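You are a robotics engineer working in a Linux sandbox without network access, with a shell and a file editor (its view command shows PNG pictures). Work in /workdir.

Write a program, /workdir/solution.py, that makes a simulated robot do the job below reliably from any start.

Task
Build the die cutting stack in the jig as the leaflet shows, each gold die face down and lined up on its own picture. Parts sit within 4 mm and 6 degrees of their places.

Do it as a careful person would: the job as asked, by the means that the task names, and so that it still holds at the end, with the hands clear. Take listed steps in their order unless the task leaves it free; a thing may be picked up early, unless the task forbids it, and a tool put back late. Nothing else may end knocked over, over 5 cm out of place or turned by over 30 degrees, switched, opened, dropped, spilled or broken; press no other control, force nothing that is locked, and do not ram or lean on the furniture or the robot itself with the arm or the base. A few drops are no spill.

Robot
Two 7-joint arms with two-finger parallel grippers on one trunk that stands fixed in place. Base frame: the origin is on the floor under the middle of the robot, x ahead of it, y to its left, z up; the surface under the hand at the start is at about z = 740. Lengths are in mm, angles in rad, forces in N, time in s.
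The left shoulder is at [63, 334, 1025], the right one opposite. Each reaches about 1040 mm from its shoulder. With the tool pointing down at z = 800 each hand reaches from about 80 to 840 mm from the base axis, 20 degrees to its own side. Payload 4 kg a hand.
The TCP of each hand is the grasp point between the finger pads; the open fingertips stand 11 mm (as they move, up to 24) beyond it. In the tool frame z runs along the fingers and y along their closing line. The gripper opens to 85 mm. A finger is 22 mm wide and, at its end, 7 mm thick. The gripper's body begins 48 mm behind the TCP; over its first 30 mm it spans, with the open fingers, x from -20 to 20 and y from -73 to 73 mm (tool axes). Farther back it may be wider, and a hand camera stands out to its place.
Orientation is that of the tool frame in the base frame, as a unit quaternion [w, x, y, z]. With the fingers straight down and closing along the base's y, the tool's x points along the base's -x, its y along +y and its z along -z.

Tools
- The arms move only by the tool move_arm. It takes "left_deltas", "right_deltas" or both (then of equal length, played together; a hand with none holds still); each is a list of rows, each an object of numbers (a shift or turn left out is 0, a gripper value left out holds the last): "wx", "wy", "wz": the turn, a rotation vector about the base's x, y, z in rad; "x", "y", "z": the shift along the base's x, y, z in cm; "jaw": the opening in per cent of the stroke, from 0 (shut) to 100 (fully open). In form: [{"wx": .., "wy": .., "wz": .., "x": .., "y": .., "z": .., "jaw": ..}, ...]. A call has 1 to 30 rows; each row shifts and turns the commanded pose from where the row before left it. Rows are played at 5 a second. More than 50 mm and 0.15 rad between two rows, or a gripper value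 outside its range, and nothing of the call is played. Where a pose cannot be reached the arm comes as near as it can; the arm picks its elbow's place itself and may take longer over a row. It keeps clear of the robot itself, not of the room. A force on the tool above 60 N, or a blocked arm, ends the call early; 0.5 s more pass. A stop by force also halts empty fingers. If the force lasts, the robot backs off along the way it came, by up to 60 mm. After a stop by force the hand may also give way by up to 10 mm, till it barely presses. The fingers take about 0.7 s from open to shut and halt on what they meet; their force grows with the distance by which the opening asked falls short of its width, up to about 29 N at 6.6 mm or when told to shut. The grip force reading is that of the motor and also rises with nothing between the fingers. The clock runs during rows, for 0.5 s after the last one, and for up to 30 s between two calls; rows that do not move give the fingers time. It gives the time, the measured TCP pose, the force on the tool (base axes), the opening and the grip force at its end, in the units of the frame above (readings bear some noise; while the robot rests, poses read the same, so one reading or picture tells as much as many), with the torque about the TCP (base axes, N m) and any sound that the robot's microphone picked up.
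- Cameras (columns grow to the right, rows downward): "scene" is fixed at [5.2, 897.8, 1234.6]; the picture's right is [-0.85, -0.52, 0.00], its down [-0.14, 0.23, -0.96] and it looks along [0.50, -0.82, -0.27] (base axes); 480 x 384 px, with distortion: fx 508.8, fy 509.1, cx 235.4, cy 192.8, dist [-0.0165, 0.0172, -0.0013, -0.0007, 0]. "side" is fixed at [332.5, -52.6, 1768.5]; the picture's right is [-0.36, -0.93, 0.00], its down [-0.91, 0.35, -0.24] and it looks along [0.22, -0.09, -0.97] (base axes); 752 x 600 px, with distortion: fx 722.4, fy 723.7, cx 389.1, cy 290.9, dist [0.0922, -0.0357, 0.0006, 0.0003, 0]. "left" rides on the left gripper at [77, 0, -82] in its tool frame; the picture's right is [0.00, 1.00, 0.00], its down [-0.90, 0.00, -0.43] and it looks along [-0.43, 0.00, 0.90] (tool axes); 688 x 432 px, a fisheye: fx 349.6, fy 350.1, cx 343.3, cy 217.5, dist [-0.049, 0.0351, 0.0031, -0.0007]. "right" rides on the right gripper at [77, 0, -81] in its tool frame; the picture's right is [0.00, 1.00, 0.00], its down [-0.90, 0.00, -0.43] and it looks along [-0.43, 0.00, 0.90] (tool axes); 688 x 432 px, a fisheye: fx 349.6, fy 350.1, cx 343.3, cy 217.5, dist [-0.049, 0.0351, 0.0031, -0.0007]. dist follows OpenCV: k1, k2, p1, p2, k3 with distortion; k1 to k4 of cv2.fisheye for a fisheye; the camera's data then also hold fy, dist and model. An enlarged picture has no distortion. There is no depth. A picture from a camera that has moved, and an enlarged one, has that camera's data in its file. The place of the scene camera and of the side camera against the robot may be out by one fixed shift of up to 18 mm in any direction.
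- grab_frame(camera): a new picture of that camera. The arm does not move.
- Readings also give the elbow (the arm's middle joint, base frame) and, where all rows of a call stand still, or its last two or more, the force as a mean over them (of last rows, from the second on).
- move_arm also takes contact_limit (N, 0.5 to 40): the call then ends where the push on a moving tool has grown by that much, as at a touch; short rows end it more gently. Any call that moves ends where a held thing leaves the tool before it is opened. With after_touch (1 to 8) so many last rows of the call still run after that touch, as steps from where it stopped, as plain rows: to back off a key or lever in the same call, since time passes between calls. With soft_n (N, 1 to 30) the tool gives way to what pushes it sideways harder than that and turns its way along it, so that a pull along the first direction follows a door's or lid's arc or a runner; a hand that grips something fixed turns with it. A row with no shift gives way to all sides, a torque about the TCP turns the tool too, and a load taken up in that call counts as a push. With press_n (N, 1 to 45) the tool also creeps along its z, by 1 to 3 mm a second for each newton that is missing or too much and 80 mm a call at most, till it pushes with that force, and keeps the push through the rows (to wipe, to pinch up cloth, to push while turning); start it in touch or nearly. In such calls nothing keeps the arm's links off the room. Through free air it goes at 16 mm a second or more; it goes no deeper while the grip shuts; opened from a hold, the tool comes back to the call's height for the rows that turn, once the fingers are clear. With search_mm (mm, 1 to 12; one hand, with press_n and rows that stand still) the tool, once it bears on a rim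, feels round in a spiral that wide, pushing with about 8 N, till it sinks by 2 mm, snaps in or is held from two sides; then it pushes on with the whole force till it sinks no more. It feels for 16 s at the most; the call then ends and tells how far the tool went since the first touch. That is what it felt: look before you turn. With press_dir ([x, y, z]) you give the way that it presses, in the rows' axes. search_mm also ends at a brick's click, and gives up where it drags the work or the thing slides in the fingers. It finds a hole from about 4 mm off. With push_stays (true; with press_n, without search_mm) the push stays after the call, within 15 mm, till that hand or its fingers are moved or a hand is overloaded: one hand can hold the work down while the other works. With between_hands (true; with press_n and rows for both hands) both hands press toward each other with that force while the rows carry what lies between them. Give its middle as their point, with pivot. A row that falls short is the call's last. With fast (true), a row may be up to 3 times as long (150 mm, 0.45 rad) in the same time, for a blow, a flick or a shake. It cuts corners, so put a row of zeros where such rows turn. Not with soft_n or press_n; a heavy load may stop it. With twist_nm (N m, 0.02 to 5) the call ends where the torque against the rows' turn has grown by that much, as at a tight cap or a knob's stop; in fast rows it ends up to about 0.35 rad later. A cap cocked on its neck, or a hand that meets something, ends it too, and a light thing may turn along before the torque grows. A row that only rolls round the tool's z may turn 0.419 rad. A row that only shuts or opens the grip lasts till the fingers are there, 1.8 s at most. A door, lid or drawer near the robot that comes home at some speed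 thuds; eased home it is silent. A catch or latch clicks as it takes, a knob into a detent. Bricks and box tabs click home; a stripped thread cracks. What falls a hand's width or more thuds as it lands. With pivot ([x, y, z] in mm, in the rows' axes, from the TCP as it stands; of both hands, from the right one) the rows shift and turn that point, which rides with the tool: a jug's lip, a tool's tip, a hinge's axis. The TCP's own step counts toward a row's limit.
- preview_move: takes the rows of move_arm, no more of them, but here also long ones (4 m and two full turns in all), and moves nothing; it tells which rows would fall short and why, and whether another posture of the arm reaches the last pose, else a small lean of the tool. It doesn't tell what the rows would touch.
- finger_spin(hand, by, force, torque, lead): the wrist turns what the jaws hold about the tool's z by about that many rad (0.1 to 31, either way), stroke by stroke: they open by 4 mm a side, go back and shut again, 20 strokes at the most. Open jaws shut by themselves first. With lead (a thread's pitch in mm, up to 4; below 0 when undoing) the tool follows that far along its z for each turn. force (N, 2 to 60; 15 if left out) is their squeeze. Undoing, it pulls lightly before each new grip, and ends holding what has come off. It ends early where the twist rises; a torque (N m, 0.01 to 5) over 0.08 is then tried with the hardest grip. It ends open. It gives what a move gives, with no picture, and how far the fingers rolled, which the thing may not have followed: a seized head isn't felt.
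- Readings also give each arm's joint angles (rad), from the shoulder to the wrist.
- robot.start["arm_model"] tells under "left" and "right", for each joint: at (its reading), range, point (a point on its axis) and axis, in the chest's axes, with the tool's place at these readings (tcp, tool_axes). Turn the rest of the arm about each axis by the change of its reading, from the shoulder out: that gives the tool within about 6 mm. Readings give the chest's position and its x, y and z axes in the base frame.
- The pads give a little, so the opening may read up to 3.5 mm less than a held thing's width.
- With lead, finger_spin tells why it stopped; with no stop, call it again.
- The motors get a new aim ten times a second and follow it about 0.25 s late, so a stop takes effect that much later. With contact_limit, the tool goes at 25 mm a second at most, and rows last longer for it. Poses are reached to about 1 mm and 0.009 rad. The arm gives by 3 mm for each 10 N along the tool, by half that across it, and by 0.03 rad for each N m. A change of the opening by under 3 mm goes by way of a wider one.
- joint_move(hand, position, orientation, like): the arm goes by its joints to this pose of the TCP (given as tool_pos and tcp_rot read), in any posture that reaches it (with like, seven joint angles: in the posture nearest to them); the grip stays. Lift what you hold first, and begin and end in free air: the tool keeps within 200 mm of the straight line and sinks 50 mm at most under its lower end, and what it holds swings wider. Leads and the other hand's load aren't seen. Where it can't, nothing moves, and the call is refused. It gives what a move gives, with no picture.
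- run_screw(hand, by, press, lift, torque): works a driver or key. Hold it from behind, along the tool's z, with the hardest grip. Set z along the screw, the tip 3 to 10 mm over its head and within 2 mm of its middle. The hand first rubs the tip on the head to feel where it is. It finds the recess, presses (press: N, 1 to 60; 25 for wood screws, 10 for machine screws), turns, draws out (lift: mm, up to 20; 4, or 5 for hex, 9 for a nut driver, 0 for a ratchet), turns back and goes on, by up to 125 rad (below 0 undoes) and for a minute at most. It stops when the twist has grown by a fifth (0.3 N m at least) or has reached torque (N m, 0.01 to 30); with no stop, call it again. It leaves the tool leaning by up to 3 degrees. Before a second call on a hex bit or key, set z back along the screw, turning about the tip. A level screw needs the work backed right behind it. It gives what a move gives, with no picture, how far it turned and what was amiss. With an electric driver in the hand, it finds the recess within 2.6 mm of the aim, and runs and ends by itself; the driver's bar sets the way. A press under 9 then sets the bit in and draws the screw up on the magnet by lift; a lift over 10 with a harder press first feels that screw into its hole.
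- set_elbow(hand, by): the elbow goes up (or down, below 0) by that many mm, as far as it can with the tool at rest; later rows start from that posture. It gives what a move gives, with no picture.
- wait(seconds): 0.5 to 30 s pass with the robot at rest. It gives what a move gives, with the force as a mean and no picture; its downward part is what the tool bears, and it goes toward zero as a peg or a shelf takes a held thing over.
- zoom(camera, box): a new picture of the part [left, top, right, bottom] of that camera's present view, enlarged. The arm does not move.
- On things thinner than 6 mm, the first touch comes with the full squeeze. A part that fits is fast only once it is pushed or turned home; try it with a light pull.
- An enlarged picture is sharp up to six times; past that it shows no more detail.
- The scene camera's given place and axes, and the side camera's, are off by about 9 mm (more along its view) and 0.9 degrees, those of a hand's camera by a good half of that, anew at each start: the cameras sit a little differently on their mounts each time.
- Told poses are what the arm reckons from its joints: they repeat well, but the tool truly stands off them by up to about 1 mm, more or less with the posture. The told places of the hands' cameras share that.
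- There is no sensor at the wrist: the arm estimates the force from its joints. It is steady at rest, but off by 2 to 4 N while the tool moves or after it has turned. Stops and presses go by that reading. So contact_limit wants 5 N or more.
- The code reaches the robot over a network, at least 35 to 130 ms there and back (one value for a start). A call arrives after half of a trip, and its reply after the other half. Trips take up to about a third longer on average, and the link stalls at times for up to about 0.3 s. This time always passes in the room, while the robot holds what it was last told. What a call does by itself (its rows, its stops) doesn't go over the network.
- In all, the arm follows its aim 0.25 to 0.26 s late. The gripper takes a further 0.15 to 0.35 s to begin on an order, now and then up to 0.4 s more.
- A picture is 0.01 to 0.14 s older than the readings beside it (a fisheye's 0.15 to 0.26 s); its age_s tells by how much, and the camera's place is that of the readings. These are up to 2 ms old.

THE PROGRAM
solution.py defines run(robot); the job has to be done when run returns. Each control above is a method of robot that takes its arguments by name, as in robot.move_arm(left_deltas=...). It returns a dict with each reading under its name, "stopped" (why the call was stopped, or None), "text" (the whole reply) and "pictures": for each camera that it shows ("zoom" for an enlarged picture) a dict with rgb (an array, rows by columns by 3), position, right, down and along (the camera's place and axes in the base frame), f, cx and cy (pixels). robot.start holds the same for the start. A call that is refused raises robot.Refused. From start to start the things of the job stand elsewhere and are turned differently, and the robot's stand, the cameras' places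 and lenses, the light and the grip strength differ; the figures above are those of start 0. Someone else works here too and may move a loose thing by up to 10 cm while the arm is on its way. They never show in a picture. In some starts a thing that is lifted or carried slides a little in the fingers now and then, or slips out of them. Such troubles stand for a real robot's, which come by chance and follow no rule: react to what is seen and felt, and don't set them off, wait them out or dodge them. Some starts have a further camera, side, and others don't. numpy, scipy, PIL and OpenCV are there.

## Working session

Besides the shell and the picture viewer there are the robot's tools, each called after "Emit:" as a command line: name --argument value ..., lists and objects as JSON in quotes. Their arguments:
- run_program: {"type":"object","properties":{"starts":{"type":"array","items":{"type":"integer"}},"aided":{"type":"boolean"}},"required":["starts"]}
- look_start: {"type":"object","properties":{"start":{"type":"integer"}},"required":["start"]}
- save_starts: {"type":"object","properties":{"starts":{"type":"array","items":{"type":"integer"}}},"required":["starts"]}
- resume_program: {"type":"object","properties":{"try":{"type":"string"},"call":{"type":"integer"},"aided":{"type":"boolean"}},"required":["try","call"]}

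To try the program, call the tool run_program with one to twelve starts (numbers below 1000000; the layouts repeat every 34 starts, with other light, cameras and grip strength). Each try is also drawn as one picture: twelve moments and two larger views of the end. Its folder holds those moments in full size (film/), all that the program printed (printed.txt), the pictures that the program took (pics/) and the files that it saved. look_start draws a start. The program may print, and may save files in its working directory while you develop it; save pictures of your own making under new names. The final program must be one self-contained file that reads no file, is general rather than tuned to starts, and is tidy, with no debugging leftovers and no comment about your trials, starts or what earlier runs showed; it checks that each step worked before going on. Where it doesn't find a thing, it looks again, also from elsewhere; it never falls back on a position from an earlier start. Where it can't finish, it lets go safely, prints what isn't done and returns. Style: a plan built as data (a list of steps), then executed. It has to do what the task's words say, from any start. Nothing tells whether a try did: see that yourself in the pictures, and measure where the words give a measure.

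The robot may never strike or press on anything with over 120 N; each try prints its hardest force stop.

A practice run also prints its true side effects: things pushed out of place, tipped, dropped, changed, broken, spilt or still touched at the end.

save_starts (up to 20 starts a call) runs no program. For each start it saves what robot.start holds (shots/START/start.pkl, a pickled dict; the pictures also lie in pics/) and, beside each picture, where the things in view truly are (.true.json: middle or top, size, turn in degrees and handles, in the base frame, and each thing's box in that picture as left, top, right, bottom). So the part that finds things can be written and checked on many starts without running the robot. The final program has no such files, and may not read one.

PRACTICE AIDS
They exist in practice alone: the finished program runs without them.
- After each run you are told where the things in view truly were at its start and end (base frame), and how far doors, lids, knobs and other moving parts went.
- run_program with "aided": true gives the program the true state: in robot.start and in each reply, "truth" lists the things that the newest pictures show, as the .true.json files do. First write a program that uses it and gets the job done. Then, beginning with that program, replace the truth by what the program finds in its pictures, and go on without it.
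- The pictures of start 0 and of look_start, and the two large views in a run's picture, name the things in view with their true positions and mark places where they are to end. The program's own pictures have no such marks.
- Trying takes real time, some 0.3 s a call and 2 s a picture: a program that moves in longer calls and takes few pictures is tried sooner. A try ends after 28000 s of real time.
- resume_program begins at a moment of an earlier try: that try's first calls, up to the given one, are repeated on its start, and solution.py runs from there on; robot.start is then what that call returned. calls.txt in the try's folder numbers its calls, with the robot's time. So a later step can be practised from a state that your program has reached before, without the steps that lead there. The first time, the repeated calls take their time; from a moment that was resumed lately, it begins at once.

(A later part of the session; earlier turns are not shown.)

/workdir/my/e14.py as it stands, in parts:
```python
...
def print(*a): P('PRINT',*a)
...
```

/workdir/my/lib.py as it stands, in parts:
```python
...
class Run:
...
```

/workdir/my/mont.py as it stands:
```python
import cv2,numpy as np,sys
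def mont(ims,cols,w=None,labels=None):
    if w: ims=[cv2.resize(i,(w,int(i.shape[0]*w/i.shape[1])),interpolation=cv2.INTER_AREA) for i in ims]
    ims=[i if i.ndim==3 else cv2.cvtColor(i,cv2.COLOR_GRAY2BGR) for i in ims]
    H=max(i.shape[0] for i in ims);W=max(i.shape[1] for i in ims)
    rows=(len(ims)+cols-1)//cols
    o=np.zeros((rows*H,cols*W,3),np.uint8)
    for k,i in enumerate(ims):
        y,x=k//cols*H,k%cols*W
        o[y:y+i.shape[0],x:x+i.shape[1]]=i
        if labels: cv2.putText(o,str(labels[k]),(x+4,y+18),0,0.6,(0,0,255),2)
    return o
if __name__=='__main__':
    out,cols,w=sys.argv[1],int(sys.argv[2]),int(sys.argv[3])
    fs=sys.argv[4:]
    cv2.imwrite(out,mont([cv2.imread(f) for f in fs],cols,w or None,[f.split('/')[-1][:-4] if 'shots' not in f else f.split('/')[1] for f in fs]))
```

Emit:
run_program --starts '[309,314,315,316,317,318,319,320,321,322,323,324]'

```text
start 309: the program ran to its end; ended at 717 s after 419 calls; force stops 0; side effects: none; picture: runs/043_start309/film.png
truly, at the start (base frame, mm): green cutting plate middle [670.0, 105.0, 827.0], turned -86.0 degrees; garden topper sheet middle [673.0, 55.0, 826.0], turned -86.0 degrees; wild rose die middle [544.0, -449.0, 776.0], turned -79.0 degrees; butterfly die middle [731.0, -345.0, 776.0], turned -154.0 degrees; tulip die middle [562.0, -379.0, 776.0], turned -79.0 degrees; heart die middle [618.0, -465.0, 776.0], turned -131.0 degrees; teacup die middle [579.0, -309.0, 776.0], turned -69.0 degrees; bow die middle [637.0, -397.0, 776.0], turned -119.0 degrees; bluebird die middle [698.0, -487.0, 776.0], turned -84.0 degrees; oak leaf die middle [653.0, -327.0, 776.0], turned -99.0 degrees; gift tag die middle [716.0, -416.0, 776.0], turned -114.0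 degrees; milky shim middle [667.0, 155.0, 827.0], turned -86.0 degrees; green cutting plate middle [663.0, 205.0, 827.0], turned -86.0 degrees; plate rack middle [668.0, 127.0, 759.0], turned -86.0 degrees; die board middle [639.0, -397.0, 758.0], turned -104.0 degrees
truly, at the end (base frame, mm): green cutting plate middle [683.0, -111.0, 792.0], turned -90.0 degrees; garden topper sheet middle [683.0, -111.0, 793.0], turned -90.0 degrees; wild rose die middle [730.0, -63.0, 794.0], turned -90.0 degrees; butterfly die middle [731.0, -108.0, 794.0], turned -110.0 degrees; tulip die middle [731.0, -158.0, 794.0], turned -74.0 degrees; heart die middle [682.0, -61.0, 794.0], turned -103.0 degrees; teacup die middle [682.0, -110.0, 794.0], turned -89.0 degrees; bow die middle [684.0, -158.0, 794.0], turned -79.0 degrees; bluebird die middle [634.0, -64.0, 794.0], turned -89.0 degrees; oak leaf die middle [635.0, -108.0, 794.0], turned -127.0 degrees; gift tag die middle [638.0, -156.0, 794.0], turned -64.0 degrees; milky shim middle [684.0, -109.0, 795.0], turned -90.0 degrees; green cutting plate middle [684.0, -109.0, 797.0], turned -90.0 degrees; die board middle [639.0, -397.0, 758.0], turned -104.0 degrees
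Trying to lay the bottom plate: stopped in row 8 (left hand): the held thing left the tool
Trying to set the gift tag die on its picture: stopped in row 10 (right hand): the held th
The stack is built.

start 314: the program ran to its end; ended at 640 s after 352 calls; force stops 0; side effects: none; picture: runs/043_start314/film.png
truly, at the start (base frame, mm): green cutting plate middle [684.0, 245.0, 827.0], turned -71.0 degrees; garden topper sheet middle [700.0, 198.0, 826.0], turned -71.0 degrees; wild rose die middle [582.0, -309.0, 776.0], turned -83.0 degrees; butterfly die middle [776.0, -220.0, 776.0], turned -158.0 degrees; tulip die middle [605.0, -241.0, 776.0], turned -83.0 degrees; heart die middle [655.0, -330.0, 776.0], turned -135.0 degrees; teacup die middle [628.0, -172.0, 776.0], turned -73.0 degrees; bow die middle [679.0, -264.0, 776.0], turned -123.0 degrees; bluebird die middle [732.0, -358.0, 776.0], turned -88.0 degrees; oak leaf die middle [700.0, -196.0, 776.0], turned -103.0 degrees; gift tag die middle [755.0, -289.0, 776.0], turned -118.0 degrees; milky shim middle [668.0, 292.0, 827.0], turned -71.0 degrees; green cutting plate middle [652.0, 340.0, 827.0], turned -71.0 degrees; plate rack middle [677.0, 266.0, 759.0], turned -71.0 degrees
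truly, at the end (base frame, mm): green cutting plate middle [734.0, -9.0, 792.0], turned -90.0 degrees; garden topper sheet middle [733.0, -8.0, 793.0], turned -90.0 degrees; wild rose die middle [782.0, 41.0, 794.0], turned -89.0 degrees; butterfly die middle [780.0, -6.0, 794.0], turned -112.0 degrees; tulip die middle [780.0, -55.0, 794.0], turned -76.0 degrees; heart die middle [731.0, 41.0, 794.0], turned -103.0 degrees; teacup die middle [733.0, -7.0, 794.0], turned -89.0 degrees; bow die middle [732.0, -56.0, 794.0], turned -80.0 degrees; bluebird die middle [685.0, 39.0, 794.0], turned -89.0 degrees; oak leaf die middle [685.0, -8.0, 794.0], turned -127.0 degrees; gift tag die middle [686.0, -54.0, 794.0], turned -65.0 degrees; milky shim middle [734.0, -9.0, 795.0], turned -90.0 degrees; green cutting plate middle [732.0, -9.0, 797.0], turned -90.0 degrees
The stack is built.

start 315: the program ran to its end; ended at 480 s after 278 calls; force stops 0; side effects: none; picture: runs/043_start315/film.png
truly, at the start (base frame, mm): green cutting plate middle [610.0, 244.0, 827.0], turned -106.0 degrees; garden topper sheet middle [596.0, 196.0, 826.0], turned -106.0 degrees; wild rose die middle [535.0, -367.0, 776.0], turned -83.0 degrees; butterfly die middle [729.0, -276.0, 776.0], turned -158.0 degrees; tulip die middle [557.0, -298.0, 776.0], turned -83.0 degrees; heart die middle [608.0, -387.0, 776.0], turned -135.0 degrees; teacup die middle [580.0, -230.0, 776.0], turned -73.0 degrees; bow die middle [631.0, -321.0, 776.0], turned -123.0 degrees; bluebird die middle [685.0, -415.0, 776.0], turned -88.0 degrees; oak leaf die middle [652.0, -253.0, 776.0], turned -103.0 degrees; gift tag die middle [708.0, -346.0, 776.0], turned -118.0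 degrees; milky shim middle [624.0, 292.0, 827.0], turned -106.0 degrees; green cutting plate middle [638.0, 340.0, 827.0], turned -106.0 degrees; plate rack middle [617.0, 266.0, 759.0], turned -106.0 degrees; die board middle [632.0, -322.0, 758.0], turned -108.0 degrees
truly, at the end (base frame, mm): green cutting plate middle [633.0, -9.0, 792.0], turned -90.0 degrees; garden topper sheet middle [633.0, -10.0, 793.0], turned -90.0 degrees; wild rose die middle [681.0, 39.0, 794.0], turned -90.0 degrees; butterfly die middle [680.0, -9.0, 794.0], turned -109.0 degrees; tulip die middle [679.0, -58.0, 794.0], turned -74.0 degrees; heart die middle [608.0, -387.0, 776.0], turned -135.0 degrees; teacup die middle [578.0, -175.0, 745.0], turned 62.0 degrees; bow die middle [632.0, -60.0, 794.0], turned -80.0 degrees; bluebird die middle [685.0, -415.0, 776.0], turned -88.0 degrees; oak leaf die middle [652.0, -253.0, 776.0], turned -103.0 degrees; gift tag die middle [708.0, -346.0, 776.0], turned -118.0 degrees; milky shim middle [625.0, 293.0, 827.0], turned -106.0 degrees; green cutting plate middle [639.0, 341.0, 827.0], turned -106.0 degrees; ink cube middle [548.0, -610.0, 750.0], turned -100.0 degrees; die board middle [633.0, -322.0, 758.0], turned -108.0 degrees; plate rack middle [617.0, 266.0, 759.0], turned -106.0 degrees
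Trying to set the teacup die on its picture: stopped in row 1 (right hand): the held thing
Trying to set the teacup die on its picture: the teacup die is neither on its peg nor on t
Trying to set the teacup die on its picture: the teacup die is neither on its peg nor on t
Trying to set the teacup die on its picture: the teacup die is neither on its peg nor on t
Trying to set the teacup die on its picture: the teacup die is neither on its peg nor on t
Not done: set the teacup die on its picture; set the heart die on its picture; set the gif

start 316: the program ran to its end; ended at 634 s after 362 calls; force stops 0; side effects: none; picture: runs/043_start316/film.png
truly, at the start (base frame, mm): green cutting plate middle [595.0, 187.0, 827.0], turned -98.0 degrees; garden topper sheet middle [588.0, 138.0, 826.0], turned -98.0 degrees; wild rose die middle [523.0, -371.0, 776.0], turned -91.0 degrees; butterfly die middle [728.0, -312.0, 776.0], turned -166.0 degrees; tulip die middle [555.0, -307.0, 776.0], turned -91.0 degrees; heart die middle [591.0, -403.0, 776.0], turned -143.0 degrees; teacup die middle [588.0, -243.0, 776.0], turned -81.0 degrees; bow die middle [625.0, -341.0, 776.0], turned -131.0 degrees; bluebird die middle [663.0, -442.0, 776.0], turned -96.0 degrees; oak leaf die middle [656.0, -277.0, 776.0], turned -111.0 degrees; gift tag die middle [697.0, -378.0, 776.0], turned -126.0 degrees; milky shim middle [603.0, 237.0, 827.0], turned -98.0 degrees; green cutting plate middle [610.0, 286.0, 827.0], turned -98.0 degrees; plate rack middle [599.0, 210.0, 759.0], turned -98.0 degrees; die board middle [626.0, -342.0, 758.0], turned -116.0 degrees
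truly, at the end (base frame, mm): green cutting plate middle [633.0, -59.0, 792.0], turned -90.0 degrees; garden topper sheet middle [633.0, -61.0, 793.0], turned -90.0 degrees; wild rose die middle [680.0, -12.0, 794.0], turned -89.0 degrees; butterfly die middle [682.0, -58.0, 794.0], turned -110.0 degrees; tulip die middle [681.0, -109.0, 794.0], turned -74.0 degrees; heart die middle [632.0, -11.0, 794.0], turned -102.0 degrees; teacup die middle [635.0, -60.0, 794.0], turned -90.0 degrees; bow die middle [634.0, -108.0, 794.0], turned -80.0 degrees; bluebird die middle [585.0, -14.0, 794.0], turned -89.0 degrees; oak leaf die middle [584.0, -59.0, 794.0], turned -126.0 degrees; gift tag die middle [587.0, -107.0, 794.0], turned -64.0 degrees; milky shim middle [633.0, -59.0, 795.0], turned -90.0 degrees; green cutting plate middle [633.0, -59.0, 797.0], turned -90.0 degrees; die board middle [626.0, -342.0, 758.0], turned -116.0 degrees; ink cube middle [548.0, -660.0, 750.0], turned -100.0 degrees; plate rack middle [599.0, 210.0, 759.0], turned -98.0 degrees
The stack is built.

start 317: the program ran to its end; ended at 600 s after 338 calls; force stops 0; side effects: none; picture: runs/043_start317/film.png
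truly, at the start (base frame, mm): green cutting plate middle [567.0, 273.0, 827.0], turned -91.0 degrees; garden topper sheet middle [566.0, 223.0, 826.0], turned -91.0 degrees; wild rose die middle [534.0, -335.0, 776.0], turned -86.0 degrees; butterfly die middle [732.0, -255.0, 776.0], turned -161.0 degrees; tulip die middle [560.0, -268.0, 776.0], turned -86.0 degrees; heart die middle [605.0, -359.0, 776.0], turned -138.0 degrees; teacup die middle [586.0, -200.0, 776.0], turned -76.0 degrees; bow die middle [632.0, -294.0, 776.0], turned -126.0 degrees; bluebird die middle [681.0, -391.0, 776.0], turned -91.0 degrees; oak leaf die middle [657.0, -227.0, 776.0], turned -106.0 degrees; gift tag die middle [708.0, -323.0, 776.0], turned -121.0 degrees; milky shim middle [568.0, 323.0, 827.0], turned -91.0 degrees; green cutting plate middle [569.0, 373.0, 827.0], turned -91.0 degrees; die board middle [634.0, -295.0, 758.0], turned -111.0 degrees; plate rack middle [567.0, 296.0, 759.0], turned -91.0 degrees
truly, at the end (base frame, mm): green cutting plate middle [633.0, -9.0, 792.0], turned -90.0 degrees; garden topper sheet middle [632.0, -11.0, 793.0], turned -90.0 degrees; wild rose die middle [679.0, 38.0, 794.0], turned -90.0 degrees; butterfly die middle [680.0, -10.0, 794.0], turned -109.0 degrees; tulip die middle [681.0, -59.0, 794.0], turned -76.0 degrees; heart die middle [631.0, 38.0, 794.0], turned -103.0 degrees; teacup die middle [633.0, -12.0, 794.0], turned -87.0 degrees; bow die middle [633.0, -61.0, 794.0], turned -79.0 degrees; bluebird die middle [583.0, 35.0, 794.0], turned -88.0 degrees; oak leaf die middle [584.0, -9.0, 794.0], turned -125.0 degrees; gift tag die middle [586.0, -58.0, 794.0], turned -64.0 degrees; milky shim middle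 [633.0, -9.0, 795.0], turned -90.0 degrees; green cutting plate middle [634.0, -9.0, 797.0], turned -90.0 degrees; plate rack middle [567.0, 297.0, 759.0], turned -91.0 degrees; ink cube middle [548.0, -610.0, 750.0], turned -100.0 degrees; die board middle [634.0, -295.0, 758.0], turned -111.0 degrees
The stack is built.

start 318: the program ran to its end; ended at 639 s after 346 calls; force stops 0; side effects: none; picture: runs/043_start318/film.png
truly, at the start (base frame, mm): green cutting plate middle [588.0, 77.0, 827.0], turned -111.0 degrees; garden topper sheet middle [571.0, 30.0, 826.0], turned -111.0 degrees; wild rose die middle [581.0, -528.0, 776.0], turned -78.0 degrees; butterfly die middle [766.0, -421.0, 776.0], turned -153.0 degrees; tulip die middle [597.0, -458.0, 776.0], turned -78.0 degrees; heart die middle [655.0, -543.0, 776.0], turned -130.0 degrees; teacup die middle [613.0, -388.0, 776.0], turned -68.0 degrees; bow die middle [673.0, -474.0, 776.0], turned -118.0 degrees; bluebird die middle [735.0, -563.0, 776.0], turned -83.0 degrees; oak leaf die middle [688.0, -404.0, 776.0], turned -98.0 degrees; gift tag die middle [752.0, -493.0, 776.0], turned -113.0 degrees; milky shim middle [606.0, 124.0, 827.0], turned -111.0 degrees; green cutting plate middle [624.0, 170.0, 827.0], turned -111.0 degrees; die board middle [674.0, -475.0, 758.0], turned -103.0 degrees; ink cube middle [598.0, -760.0, 750.0], turned -100.0 degrees; plate rack middle [596.0, 98.0, 759.0], turned -111.0 degrees
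truly, at the end (base frame, mm): green cutting plate middle [683.0, -159.0, 792.0], turned -90.0 degrees; garden topper sheet middle [683.0, -159.0, 793.0], turned -90.0 degrees; wild rose die middle [731.0, -111.0, 794.0], turned -89.0 degrees; butterfly die middle [730.0, -157.0, 794.0], turned -110.0 degrees; tulip die middle [730.0, -206.0, 794.0], turned -74.0 degrees; heart die middle [681.0, -110.0, 794.0], turned -103.0 degrees; teacup die middle [685.0, -160.0, 794.0], turned -90.0 degrees; bow die middle [683.0, -208.0, 794.0], turned -79.0 degrees; bluebird die middle [636.0, -112.0, 794.0], turned -88.0 degrees; oak leaf die middle [635.0, -157.0, 794.0], turned -127.0 degrees; gift tag die middle [636.0, -206.0, 794.0], turned -63.0 degrees; milky shim middle [683.0, -159.0, 795.0], turned -90.0 degrees; green cutting plate middle [683.0, -159.0, 797.0], turned -90.0 degrees; die board middle [674.0, -475.0, 758.0], turned -103.0 degrees
The stack is built.

start 319: the program ran to its end; ended at 625 s after 343 calls; force stops 0; side effects: none; picture: runs/043_start319/film.png
truly, at the start (base frame, mm): green cutting plate middle [648.0, 39.0, 827.0], turned -81.0 degrees; garden topper sheet middle [656.0, -10.0, 826.0], turned -81.0 degrees; wild rose die middle [575.0, -534.0, 776.0], turned -60.0 degrees; butterfly die middle [720.0, -377.0, 776.0], turned -135.0 degrees; tulip die middle [570.0, -462.0, 776.0], turned -60.0 degrees; heart die middle [650.0, -526.0, 776.0], turned -112.0 degrees; teacup die middle [564.0, -390.0, 776.0], turned -50.0 degrees; bow die middle [647.0, -455.0, 776.0], turned -100.0 degrees; bluebird die middle [732.0, -522.0, 776.0], turned -65.0 degrees; oak leaf die middle [640.0, -384.0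, 776.0], turned -80.0 degrees; gift tag die middle [727.0, -449.0, 776.0], turned -95.0 degrees; milky shim middle [640.0, 88.0, 827.0], turned -81.0 degrees; green cutting plate middle [631.0, 138.0, 827.0], turned -81.0 degrees; plate rack middle [644.0, 61.0, 759.0], turned -81.0 degrees; die board middle [648.0, -455.0, 758.0], turned -85.0 degrees
truly, at the end (base frame, mm): green cutting plate middle [683.0, -159.0, 792.0], turned -90.0 degrees; garden topper sheet middle [684.0, -161.0, 793.0], turned -90.0 degrees; wild rose die middle [732.0, -114.0, 794.0], turned -90.0 degrees; butterfly die middle [732.0, -159.0, 794.0], turned -109.0 degrees; tulip die middle [731.0, -208.0, 794.0], turned -74.0 degrees; heart die middle [683.0, -111.0, 794.0], turned -102.0 degrees; teacup die middle [683.0, -162.0, 794.0], turned -89.0 degrees; bow die middle [684.0, -208.0, 794.0], turned -79.0 degrees; bluebird die middle [636.0, -113.0, 794.0], turned -89.0 degrees; oak leaf die middle [636.0, -159.0, 794.0], turned -125.0 degrees; gift tag die middle [639.0, -207.0, 794.0], turned -66.0 degrees; milky shim middle [684.0, -159.0, 795.0], turned -90.0 degrees; green cutting plate middle [683.0, -159.0, 797.0], turned -90.0 degrees; die board middle [648.0, -455.0, 758.0], turned -85.0 degrees
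The stack is built.

start 320: the program ran to its end; ended at 618 s after 346 calls; force stops 0; side effects: none; picture: runs/043_start320/film.png
truly, at the start (base frame, mm): green cutting plate middle [519.0, 69.0, 827.0], turned -102.0 degrees; garden topper sheet middle [508.0, 20.0, 826.0], turned -102.0 degrees; wild rose die middle [471.0, -523.0, 776.0], turned -73.0 degrees; butterfly die middle [646.0, -401.0, 776.0], turned -148.0 degrees; tulip die middle [481.0, -451.0, 776.0], turned -73.0 degrees; heart die middle [546.0, -531.0, 776.0], turned -125.0 degrees; teacup die middle [491.0, -380.0, 776.0], turned -63.0 degrees; bow die middle [558.0, -461.0, 776.0], turned -113.0 degrees; bluebird die middle [627.0, -545.0, 776.0], turned -78.0 degrees; oak leaf die middle [567.0, -390.0, 776.0], turned -93.0 degrees; gift tag die middle [638.0, -473.0, 776.0], turned -108.0 degrees; milky shim middle [529.0, 118.0, 827.0], turned -102.0 degrees; green cutting plate middle [540.0, 167.0, 827.0], turned -102.0 degrees; die board middle [559.0, -462.0, 758.0], turned -98.0 degrees; plate rack middle [523.0, 91.0, 759.0], turned -102.0 degrees
truly, at the end (base frame, mm): green cutting plate middle [583.0, -159.0, 792.0], turned -90.0 degrees; garden topper sheet middle [583.0, -161.0, 793.0], turned -90.0 degrees; wild rose die middle [631.0, -113.0, 794.0], turned -91.0 degrees; butterfly die middle [632.0, -159.0, 794.0], turned -109.0 degrees; tulip die middle [630.0, -207.0, 794.0], turned -75.0 degrees; heart die middle [582.0, -112.0, 794.0], turned -103.0 degrees; teacup die middle [583.0, -160.0, 794.0], turned -90.0 degrees; bow die middle [583.0, -208.0, 794.0], turned -80.0 degrees; bluebird die middle [535.0, -113.0, 794.0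], turned -89.0 degrees; oak leaf die middle [535.0, -159.0, 794.0], turned -125.0 degrees; gift tag die middle [538.0, -207.0, 794.0], turned -65.0 degrees; milky shim middle [582.0, -159.0, 795.0], turned -90.0 degrees; green cutting plate middle [583.0, -159.0, 797.0], turned -90.0 degrees; die board middle [559.0, -462.0, 758.0], turned -98.0 degrees
The stack is built.

start 321: the program ran to its end; ended at 618 s after 349 calls; force stops 0; side effects: none; picture: runs/043_start321/film.png
truly, at the start (base frame, mm): green cutting plate middle [682.0, 200.0, 827.0], turned -61.0 degrees; garden topper sheet middle [706.0, 156.0, 826.0], turned -61.0 degrees; wild rose die middle [525.0, -434.0, 776.0], turned -64.0 degrees; butterfly die middle [679.0, -286.0, 776.0], turned -139.0 degrees; tulip die middle [524.0, -362.0, 776.0], turned -64.0 degrees; heart die middle [600.0, -430.0, 776.0], turned -116.0 degrees; teacup die middle [523.0, -290.0, 776.0], turned -54.0 degrees; bow die middle [601.0, -360.0, 776.0], turned -104.0 degrees; bluebird die middle [683.0, -431.0, 776.0], turned -69.0 degrees; oak leaf die middle [599.0, -288.0, 776.0], turned -84.0 degrees; gift tag die middle [682.0, -359.0, 776.0], turned -99.0 degrees; milky shim middle [657.0, 243.0, 827.0], turned -61.0 degrees; green cutting plate middle [633.0, 287.0, 827.0], turned -61.0 degrees; plate rack middle [671.0, 219.0, 759.0], turned -61.0 degrees; die board middle [603.0, -360.0, 758.0], turned -89.0 degrees
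truly, at the end (base frame, mm): green cutting plate middle [684.0, -59.0, 792.0], turned -90.0 degrees; garden topper sheet middle [683.0, -59.0, 793.0], turned -90.0 degrees; wild rose die middle [731.0, -11.0, 794.0], turned -90.0 degrees; butterfly die middle [730.0, -57.0, 794.0], turned -110.0 degrees; tulip die middle [730.0, -107.0, 794.0], turned -75.0 degrees; heart die middle [680.0, -10.0, 794.0], turned -102.0 degrees; teacup die middle [685.0, -60.0, 794.0], turned -90.0 degrees; bow die middle [683.0, -108.0, 794.0], turned -79.0 degrees; bluebird die middle [635.0, -12.0, 794.0], turned -88.0 degrees; oak leaf die middle [635.0, -57.0, 794.0], turned -126.0 degrees; gift tag die middle [636.0, -105.0, 794.0], turned -64.0 degrees; milky shim middle [683.0, -59.0, 795.0], turned -90.0 degrees; green cutting plate middle [682.0, -60.0, 797.0], turned -90.0 degrees; die board middle [603.0, -360.0, 758.0], turned -89.0 degrees
The stack is built.

start 322: the program ran to its end; ended at 605 s after 343 calls; force stops 0; side effects: none; picture: runs/043_start322/film.png
truly, at the start (base frame, mm): green cutting plate middle [672.0, 140.0, 827.0], turned -103.0 degrees; garden topper sheet middle [661.0, 91.0, 826.0], turned -103.0 degrees; wild rose die middle [575.0, -434.0, 776.0], turned -67.0 degrees; butterfly die middle [736.0, -295.0, 776.0], turned -142.0 degrees; tulip die middle [577.0, -362.0, 776.0], turned -67.0 degrees; heart die middle [650.0, -434.0, 776.0], turned -119.0 degrees; teacup die middle [580.0, -290.0, 776.0], turned -57.0 degrees; bow die middle [655.0, -364.0, 776.0], turned -107.0 degrees; bluebird die middle [732.0, -440.0, 776.0], turned -72.0 degrees; oak leaf die middle [656.0, -293.0, 776.0],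 turned -87.0 degrees; gift tag die middle [735.0, -367.0, 776.0], turned -102.0 degrees; milky shim middle [683.0, 189.0, 827.0], turned -103.0 degrees; green cutting plate middle [694.0, 238.0, 827.0], turned -103.0 degrees; die board middle [656.0, -364.0, 758.0], turned -92.0 degrees; plate rack middle [677.0, 162.0, 759.0], turned -103.0 degrees
truly, at the end (base frame, mm): green cutting plate middle [684.0, -59.0, 792.0], turned -90.0 degrees; garden topper sheet middle [684.0, -59.0, 793.0], turned -90.0 degrees; wild rose die middle [732.0, -12.0, 794.0], turned -90.0 degrees; butterfly die middle [731.0, -58.0, 794.0], turned -109.0 degrees; tulip die middle [730.0, -108.0, 794.0], turned -73.0 degrees; heart die middle [681.0, -11.0, 794.0], turned -103.0 degrees; teacup die middle [685.0, -60.0, 794.0], turned -90.0 degrees; bow die middle [682.0, -108.0, 794.0], turned -80.0 degrees; bluebird die middle [635.0, -13.0, 794.0], turned -88.0 degrees; oak leaf die middle [635.0, -59.0, 794.0], turned -126.0 degrees; gift tag die middle [637.0, -105.0, 794.0], turned -64.0 degrees; milky shim middle [684.0, -59.0, 795.0], turned -90.0 degrees; green cutting plate middle [683.0, -59.0, 797.0], turned -90.0 degrees; die board middle [656.0, -364.0, 758.0], turned -92.0 degrees
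The stack is built.

start 323: the program ran to its end; ended at 739 s after 403 calls; force stops 0; side effects: none; picture: runs/043_start323/film.png
truly, at the start (base frame, mm): green cutting plate middle [619.0, 91.0, 827.0], turned -62.0 degrees; garden topper sheet middle [642.0, 47.0, 826.0], turned -62.0 degrees; wild rose die middle [569.0, -465.0, 776.0], turned -70.0 degrees; butterfly die middle [737.0, -334.0, 776.0], turned -145.0 degrees; tulip die middle [575.0, -394.0, 776.0], turned -70.0 degrees; heart die middle [644.0, -469.0, 776.0], turned -122.0 degrees; teacup die middle [581.0, -322.0, 776.0], turned -60.0 degrees; bow die middle [652.0, -399.0, 776.0], turned -110.0 degrees; bluebird die middle [726.0, -478.0, 776.0], turned -75.0 degrees; oak leaf die middle [657.0, -328.0, 776.0], turned -90.0 degrees; gift tag die middle [733.0, -406.0, 776.0], turned -105.0 degrees; milky shim middle [595.0, 136.0, 827.0], turned -62.0 degrees; green cutting plate middle [572.0, 180.0, 827.0], turned -62.0 degrees; die board middle [653.0, -400.0, 758.0], turned -95.0 degrees
truly, at the end (base frame, mm): green cutting plate middle [684.0, -160.0, 792.0], turned -90.0 degrees; garden topper sheet middle [683.0, -161.0, 793.0], turned -90.0 degrees; wild rose die middle [731.0, -114.0, 794.0], turned -90.0 degrees; butterfly die middle [731.0, -159.0, 794.0], turned -111.0 degrees; tulip die middle [731.0, -208.0, 794.0], turned -74.0 degrees; heart die middle [681.0, -113.0, 794.0], turned -103.0 degrees; teacup die middle [683.0, -161.0, 794.0], turned -90.0 degrees; bow die middle [683.0, -210.0, 794.0], turned -80.0 degrees; bluebird die middle [634.0, -115.0, 794.0], turned -89.0 degrees; oak leaf die middle [635.0, -159.0, 794.0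], turned -128.0 degrees; gift tag die middle [637.0, -209.0, 794.0], turned -64.0 degrees; milky shim middle [684.0, -159.0, 795.0], turned -90.0 degrees; green cutting plate middle [683.0, -159.0, 797.0], turned -90.0 degrees; die board middle [653.0, -400.0, 758.0], turned -95.0 degrees
Trying to lay the top plate: stopped in row 1 (left hand): the held thing left the tool; t
The stack is built.

start 324: the program ran to its end; ended at 608 s after 337 calls; force stops 0; side effects: none; picture: runs/043_start324/film.png
truly, at the start (base frame, mm): green cutting plate middle [484.0, 96.0, 827.0], turned -113.0 degrees; garden topper sheet middle [465.0, 50.0, 826.0], turned -113.0 degrees; wild rose die middle [467.0, -536.0, 776.0], turned -45.0 degrees; butterfly die middle [565.0, -346.0, 776.0], turned -120.0 degrees; tulip die middle [443.0, -468.0, 776.0], turned -45.0 degrees; heart die middle [537.0, -508.0, 776.0], turned -97.0 degrees; teacup die middle [418.0, -400.0, 776.0], turned -35.0 degrees; bow die middle [515.0, -441.0, 776.0], turned -85.0 degrees; bluebird die middle [615.0, -482.0, 776.0], turned -50.0 degrees; oak leaf die middle [490.0, -374.0, 776.0], turned -65.0 degrees; gift tag die middle [591.0, -413.0, 776.0], turned -80.0 degrees; milky shim middle [504.0, 142.0, 827.0], turned -113.0 degrees; green cutting plate middle [524.0, 188.0, 827.0], turned -113.0 degrees; die board middle [517.0, -440.0, 758.0], turned -70.0 degrees; plate rack middle [493.0, 117.0, 759.0], turned -113.0 degrees
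truly, at the end (base frame, mm): green cutting plate middle [583.0, -160.0, 792.0], turned -90.0 degrees; garden topper sheet middle [583.0, -161.0, 793.0], turned -90.0 degrees; wild rose die middle [630.0, -113.0, 794.0], turned -91.0 degrees; butterfly die middle [631.0, -159.0, 794.0], turned -111.0 degrees; tulip die middle [630.0, -209.0, 794.0], turned -75.0 degrees; heart die middle [582.0, -111.0, 794.0], turned -104.0 degrees; teacup die middle [582.0, -160.0, 794.0], turned -89.0 degrees; bow die middle [583.0, -208.0, 794.0], turned -80.0 degrees; bluebird die middle [535.0, -113.0, 794.0], turned -89.0 degrees; oak leaf die middle [534.0, -157.0, 794.0], turned -127.0 degrees; gift tag die middle [537.0, -207.0, 794.0], turned -66.0 degrees; milky shim middle [582.0, -159.0, 795.0], turned -90.0 degrees; green cutting plate middle [583.0, -159.0, 797.0], turned -90.0 degrees; die board middle [517.0, -440.0, 758.0], turned -70.0 degrees
The stack is built.
```

```bash
cd /workdir; for s in 309 315 323; do echo == $s; grep -B5 -A6 "STOP" runs/043_start$s/log.txt | grep -v "standing" | cut -c1-230; done; cat my/calls.py
```

```text
== 309
  43 gripped left 3.1 [ 0.5 -0.2  0.3]
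  STOP 44 move_arm stopped in row 8 (left hand): the held thing left the tool; the commanded pose is now the measured one
PRINT Trying to lay the bottom plate: stopped in row 8 (left hand): the held thing left the tool; the commanded pose is now the measured one
STEP 52 lay the bottom plate 100.1 6.97
  56 laid green plate [32.41 -9.65  1.86  4.25  3.29  0.07] 0.51 False
  59 laid green plate [ -3.18 -14.35   1.6    7.6    2.68  -0.03] 0.56 False
  62 laid green plate [-1.5  -0.96  4.74  1.17 -0.08 -0.06] 0.64 False
--
  255 spot gift tag [-1.89 -1.47  0.36] 1.0 True
  258 spot gift tag [ 0.31 -0.23  0.6 ] 0.92 True
  260 die grip 26.02 25.5 13.3
  262 spot gift tag [-0.87 -1.2   6.41] 0.8 True
  262 die held [-0.87 -1.2   0.44 -2.18  1.1   6.41] 25.5
  STOP 263 move_arm stopped in row 10 (right hand): the held thing left the tool; the commanded pose is now the measured one
PRINT Trying to set the gift tag die on its picture: stopped in row 10 (right hand): the held thing left the tool; the commanded pose is now the measured one
STEP 271 set the gift tag die on its picture 467.7 35.88
  273 spot gift tag [ 54.6   63.12 165.5 ] 0.45 True
  273 spot gift tag [  67.17  -23.55 -117.38] 0.42 False
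  273 spot gift tag [ 96.11 103.73  -2.32] 0.42 False
  273 spot gift tag [ 90.9   51.32 162.82] 0.38 False
== 315
  179 die grip 28.99 28.8 11.1
  181 spot teacup [ -2.97  -7.45 -14.16] 0.24 False
  181 spot teacup [ -2.65  -7.33 -13.61] 0.19 False
  181 spot teacup [ -0.97  -6.62 -19.72] 0.1 False
  181 die held None 25.3
  STOP 182 move_arm stopped in row 1 (right hand): the held thing left the tool; the commanded pose is now the measured one
PRINT Trying to set the teacup die on its picture: stopped in row 1 (right hand): the held thing left the tool; the commanded pose is now the measured one
STEP 190 set the teacup die on its picture 335.4 25.55
  192 spot teacup [ 100.1    33.63 -111.97] 0.33 False
  192 spot teacup [112.8  -55.6  -29.54] 0.32 False
  192 spot teacup [50.33  1.38 68.92] 0.31 False
  192 spot teacup [  27.85 -151.92  -90.12] 0.31 False
== 323
  339 gripped left 3.1 [ 1.6 -0.7  1.3]
  STOP 341 move_arm stopped in row 1 (left hand): the held thing left the tool; the commanded pose is now the measured one
PRINT Trying to lay the top plate: stopped in row 1 (left hand): the held thing left the tool; the commanded pose is now the measured one
STEP 349 lay the top plate 636.2 44.81
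  353 laid green plate [ 0.28  1.25 -0.02 -0.32 -0.09  0.04] 0.99 False
  356 laid green plate [ 0.13  1.27 -0.12 -0.29  0.05 -0.  ] 0.99 False
  359 laid green plate [ 0.19  1.16  0.6  -0.2   0.01 -0.02] 1.0 False
# usage: calls.py RUN a b [name]
from lib import *
rec=pickle.load(open(glob.glob(f'runs/{sys.argv[1]}*')[0]+'/rec.pkl','rb')); side='right'
for n in range(int(sys.argv[2]),min(len(rec),int(sys.argv[3]))+1):
    k,kw,r=rec[n-1]
    if k=='zoom':
        if len(sys.argv)>4: print(n,'zoom',[(t['centre'],t['yaw'],t['tilt']) for t in r.get('truth',[]) if sys.argv[4] in t['name']])
    else: print(n,k[:5],len(kw.get('right_deltas',[])),[a for a in kw if 'deltas' not in a][:1],r['time_s'],r[side+'_tool_pos'],r[side+'_contact_force'],r[side+'_finger_gap'],r[side+'_gripper_force'],(r['stopped'] or '')[:60])
```

```bash
cd /workdir && python3 my/calls.py 043_start315 173 184; echo; python3 my/calls.py 043_start309 255 264; cat > my/t.py <<'E'
from lib import *
from PIL import Image
W=Image.new('RGB',(1260,840))
A,B=Run('043_start315'),Run('043_start309')
for i,(R,k) in enumerate([(A,178),(A,181),(A,192),(B,258),(B,262)]):
    k=max(c for c in R.z if c<=k)
    im=Image.open(R.z[k]); im.thumbnail((420,420)); W.paste(im,(420*(i%3),420*(i//3)))
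W.save('my/m.png')
E
python3 my/t.py; grep -h "die held" runs/03[456]_*/log.txt runs/043*/log.txt | grep -c None;  grep -h "die held" runs/03[456]_*/log.txt runs/043*/log.txt | wc -l
```

```text
174 move_ 8 [] 314.1 [578.5, -230.5, 850.9] [2.4, -1.2, 0.1] 40.5 0.1 
176 move_ 3 [] 315.5 [578.5, -230.3, 819.9] [-0.4, -0.1, 0.7] 40.5 0.0 
177 move_ 7 ['contact_limit'] 317.4 [578.6, -230.2, 795.8] [0.3, -0.1, 1.1] 40.5 0.1 
179 move_ 6 [] 319.6 [578.7, -230.1, 796.0] [0.3, -0.3, 1.0] 28.8 11.1 
180 move_ 6 [] 321.3 [578.9, -230.3, 841.7] [2.2, 1.5, 0.2] 25.3 0.1 
182 move_ 10 [] 322.2 [578.3, -227.8, 841.7] [0.5, 3.2, -1.0] 25.3 0.1 stopped in row 1 (right hand): the held thing left the tool;
183 move_ 0 [] 323.4 [578.3, -230.4, 841.6] [1.2, 2.1, -0.9] 25.3 0.1 
184 move_ 0 [] 324.5 [578.3, -230.2, 841.5] [1.2, 1.9, -0.4] 25.3 0.1 

256 move_ 3 [] 442.5 [714.5, -414.5, 820.9] [-1.7, 0.9, -2.2] 37.7 0.0 
257 move_ 7 ['contact_limit'] 444.4 [714.8, -414.1, 796.2] [1.4, 0.0, 1.9] 37.7 0.1 
259 move_ 6 [] 446.8 [715.0, -414.0, 796.5] [0.7, -0.2, 1.4] 25.5 7.0 
260 move_ 3 [] 448.3 [715.0, -414.0, 796.5] [0.8, -0.4, 1.4] 25.5 13.3 
261 move_ 6 [] 450.1 [714.6, -414.3, 840.8] [0.6, -0.5, 1.5] 25.5 13.4 
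263 move_ 11 [] 452.6 [639.9, -163.1, 840.8] [0.1, -0.5, 0.6] 18.7 0.0 stopped in row 10 (right hand): the held thing left the tool
264 move_ 0 [] 454.3 [640.1, -164.0, 840.5] [0.4, -1.2, 1.0] 20.7 0.1 
1
374
```

View /workdir/my/m.png

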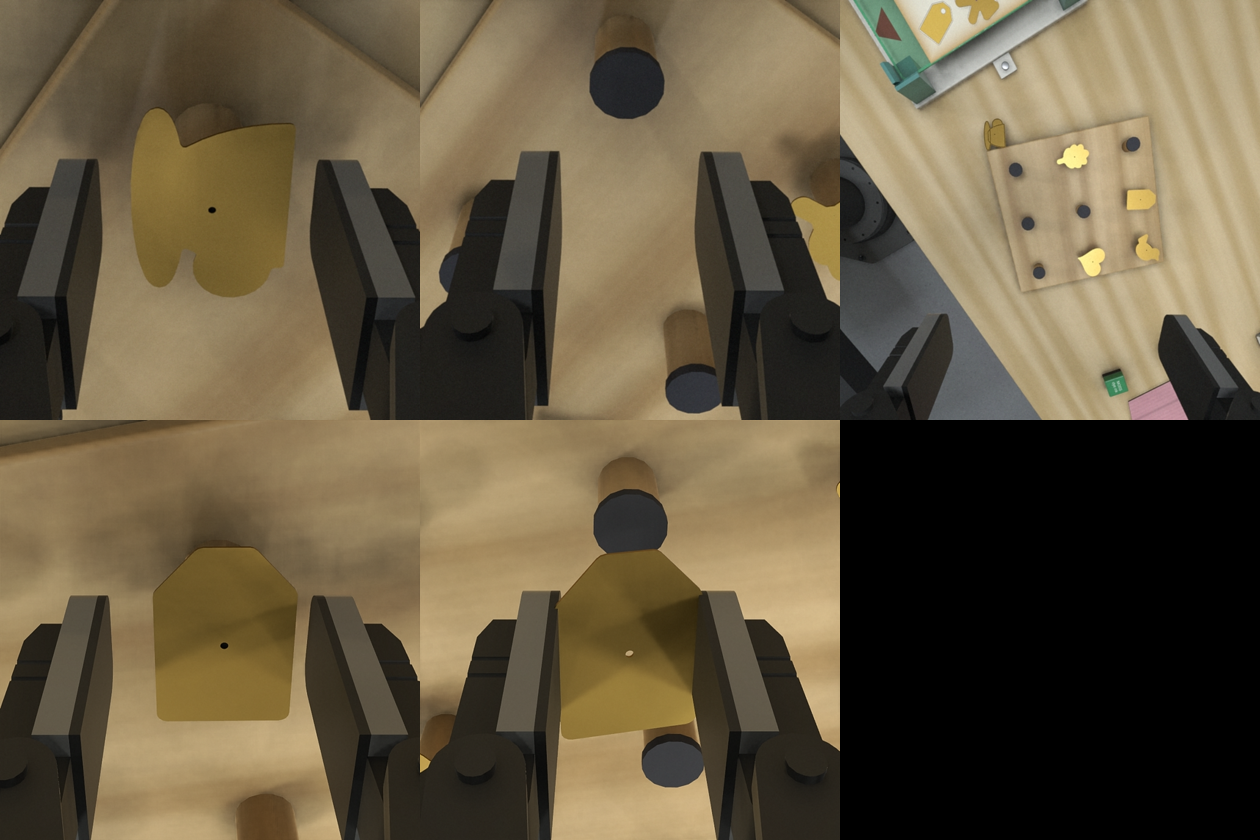

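```bash
cd /workdir; cat > my/t.py <<'E'
from lib import *
from collections import defaultdict
D=defaultdict(list)
for f in sorted(glob.glob('runs/03[0-6]_*/log.txt')+glob.glob('runs/043_*/log.txt')):
    for l in open(f):
        m=re.match(r'STEP \d+ set the (.*) die',l)
        if m: name=m[1]
        m=re.match(r'\s+\d+ die grip (\S+) (\S+) (\S+)',l)
        if m: g=[float(x) for x in m.groups()]
        m=re.match(r'\s+\d+ die held \[(.*)\]',l)
        if m: D[name].append((f.split('/')[1],g,np.array(m[1].split(),float)))
for n,L in D.items():
    A=np.array([r[2] for r in L]); G=np.array([r[1] for r in L])
    print(n,len(L),'mean',A.mean(0),'sd',A.std(0),'sq',G[:,2].min(),G[:,2].max(),'dw',(G[:,1]-G[:,0]).mean().round(2))
print([(r[1][2],r[2][5]) for r in sorted(D['gift tag'],key=lambda r:r[1][2])].__repr__().replace('np.float64',''))
E
python3 my/t.py; grep -l "left the tool" runs/0[23]*/log.txt runs/043*/log.txt | grep -v -E "03[789]|04[01]" | tr '\n' ' '
```

```text
tulip 66 mean [-0.18  0.94  0.78 -0.66 -0.33  0.39] sd [0.72 0.37 0.13 0.27 0.42 1.  ] sq 6.8 17.9 dw 0.04
butterfly 66 mean [-0.79 -0.3   0.73 -0.26 -0.98 -0.72] sd [0.37 0.88 0.15 0.45 0.25 0.51] sq 7.0 21.7 dw -0.73
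wild rose 66 mean [ 0.04  0.35  0.54 -0.79  0.4  -0.4 ] sd [0.77 0.95 0.16 0.38 0.55 0.67] sq 6.4 21.1 dw -0.24
bow 66 mean [-0.75 -0.04  0.81 -0.3  -0.69 -0.54] sd [0.53 0.49 0.14 0.2  0.27 0.69] sq 6.4 17.9 dw 0.02
teacup 65 mean [ 0.38  0.16  0.55 -0.08  0.65 -0.93] sd [0.64 1.15 0.17 0.4  0.97 0.47] sq 6.5 19.1 dw -0.17
heart 65 mean [-0.54  0.29  0.55 -0.34 -0.84 -0.63] sd [0.87 0.53 0.19 0.32 0.37 0.54] sq 6.5 18.6 dw 0.07
gift tag 65 mean [-0.24  0.14  0.33 -1.43 -0.21 -0.68] sd [1.14 0.45 0.1  0.29 0.51 1.49] sq 6.2 16.9 dw -0.13
oak leaf 65 mean [-0.49  0.43  0.67 -1.07 -0.41 -0.88] sd [0.9  0.39 0.14 0.26 0.36 1.02] sq 6.0 18.3 dw -0.23
bluebird 64 mean [-0.34  0.72  0.73 -0.94  0.34 -0.24] sd [0.82 0.64 0.24 0.3  0.65 2.41] sq 6.2 19.3 dw -0.24
[(6.2, (0.12)), (7.0, (-1.32)), (7.2, (-1.9)), (7.5, (-1.1)), (7.5, (-0.13)), (7.8, (-2.17)), (8.1, (-0.86)), (8.2, (0.14)), (8.4, (-4.55)), (9.0, (-0.24)), (9.1, (-1.37)), (9.1, (0.26)), (9.4, (-0.71)), (9.4, (-0.28)), (9.5, (-0.56)), (9.6, (-0.21)), (9.7, (-0.29)), (10.0, (2.1)), (10.1, (-1.81)), (10.2, (-1.29)), (10.2, (-0.09)), (10.3, (1.88)), (10.4, (-0.05)), (10.4, (0.13)), (10.4, (-0.26)), (10.6, (0.0)), (10.6, (0.51)), (10.6, (-1.75)), (10.9, (-1.55)), (10.9, (-0.05)), (11.1, (-0.8)), (11.2, (3.33)), (11.5, (-1.4)), (11.6, (-1.98)), (11.7, (-1.69)), (11.8, (-2.08)), (12.1, (-0.57)), (12.1, (-0.21)), (12.1, (-1.63)), (12.4, (0.45)), (12.4, (-0.71)), (12.8, (-0.41)), (12.9, (-1.04)), (13.0, (-2.89)), (13.2, (-2.51)), (13.3, (0.24)), (13.3, (6.41)), (13.5, (-0.96)), (13.5, (-0.35)), (13.6, (-0.1)), (13.7, (-1.9)), (13.8, (-2.38)), (13.8, (-0.33)), (13.9, (-0.7)), (14.0, (-1.03)), (14.2, (-3.01)), (14.2, (-0.31)), (14.3, (-0.0)), (14.3, (-0.44)), (14.7, (-2.23)), (15.4, (-0.33)), (15.4, (-1.07)), (15.5, (-1.61)), (15.9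, (-1.9)), (16.9, (-0.84))]
runs/021_start33/log.txt runs/024_start6/log.txt runs/027_start6/log.txt runs/028_start4/log.txt runs/028_start5/log.txt runs/030_start54/log.txt runs/031_start6/log.txt runs/032_start61/log.txt runs/032_start62/log.txt runs/043_start309/log.txt runs/043_start315/log.txt runs/043_start323/log.txt 
```

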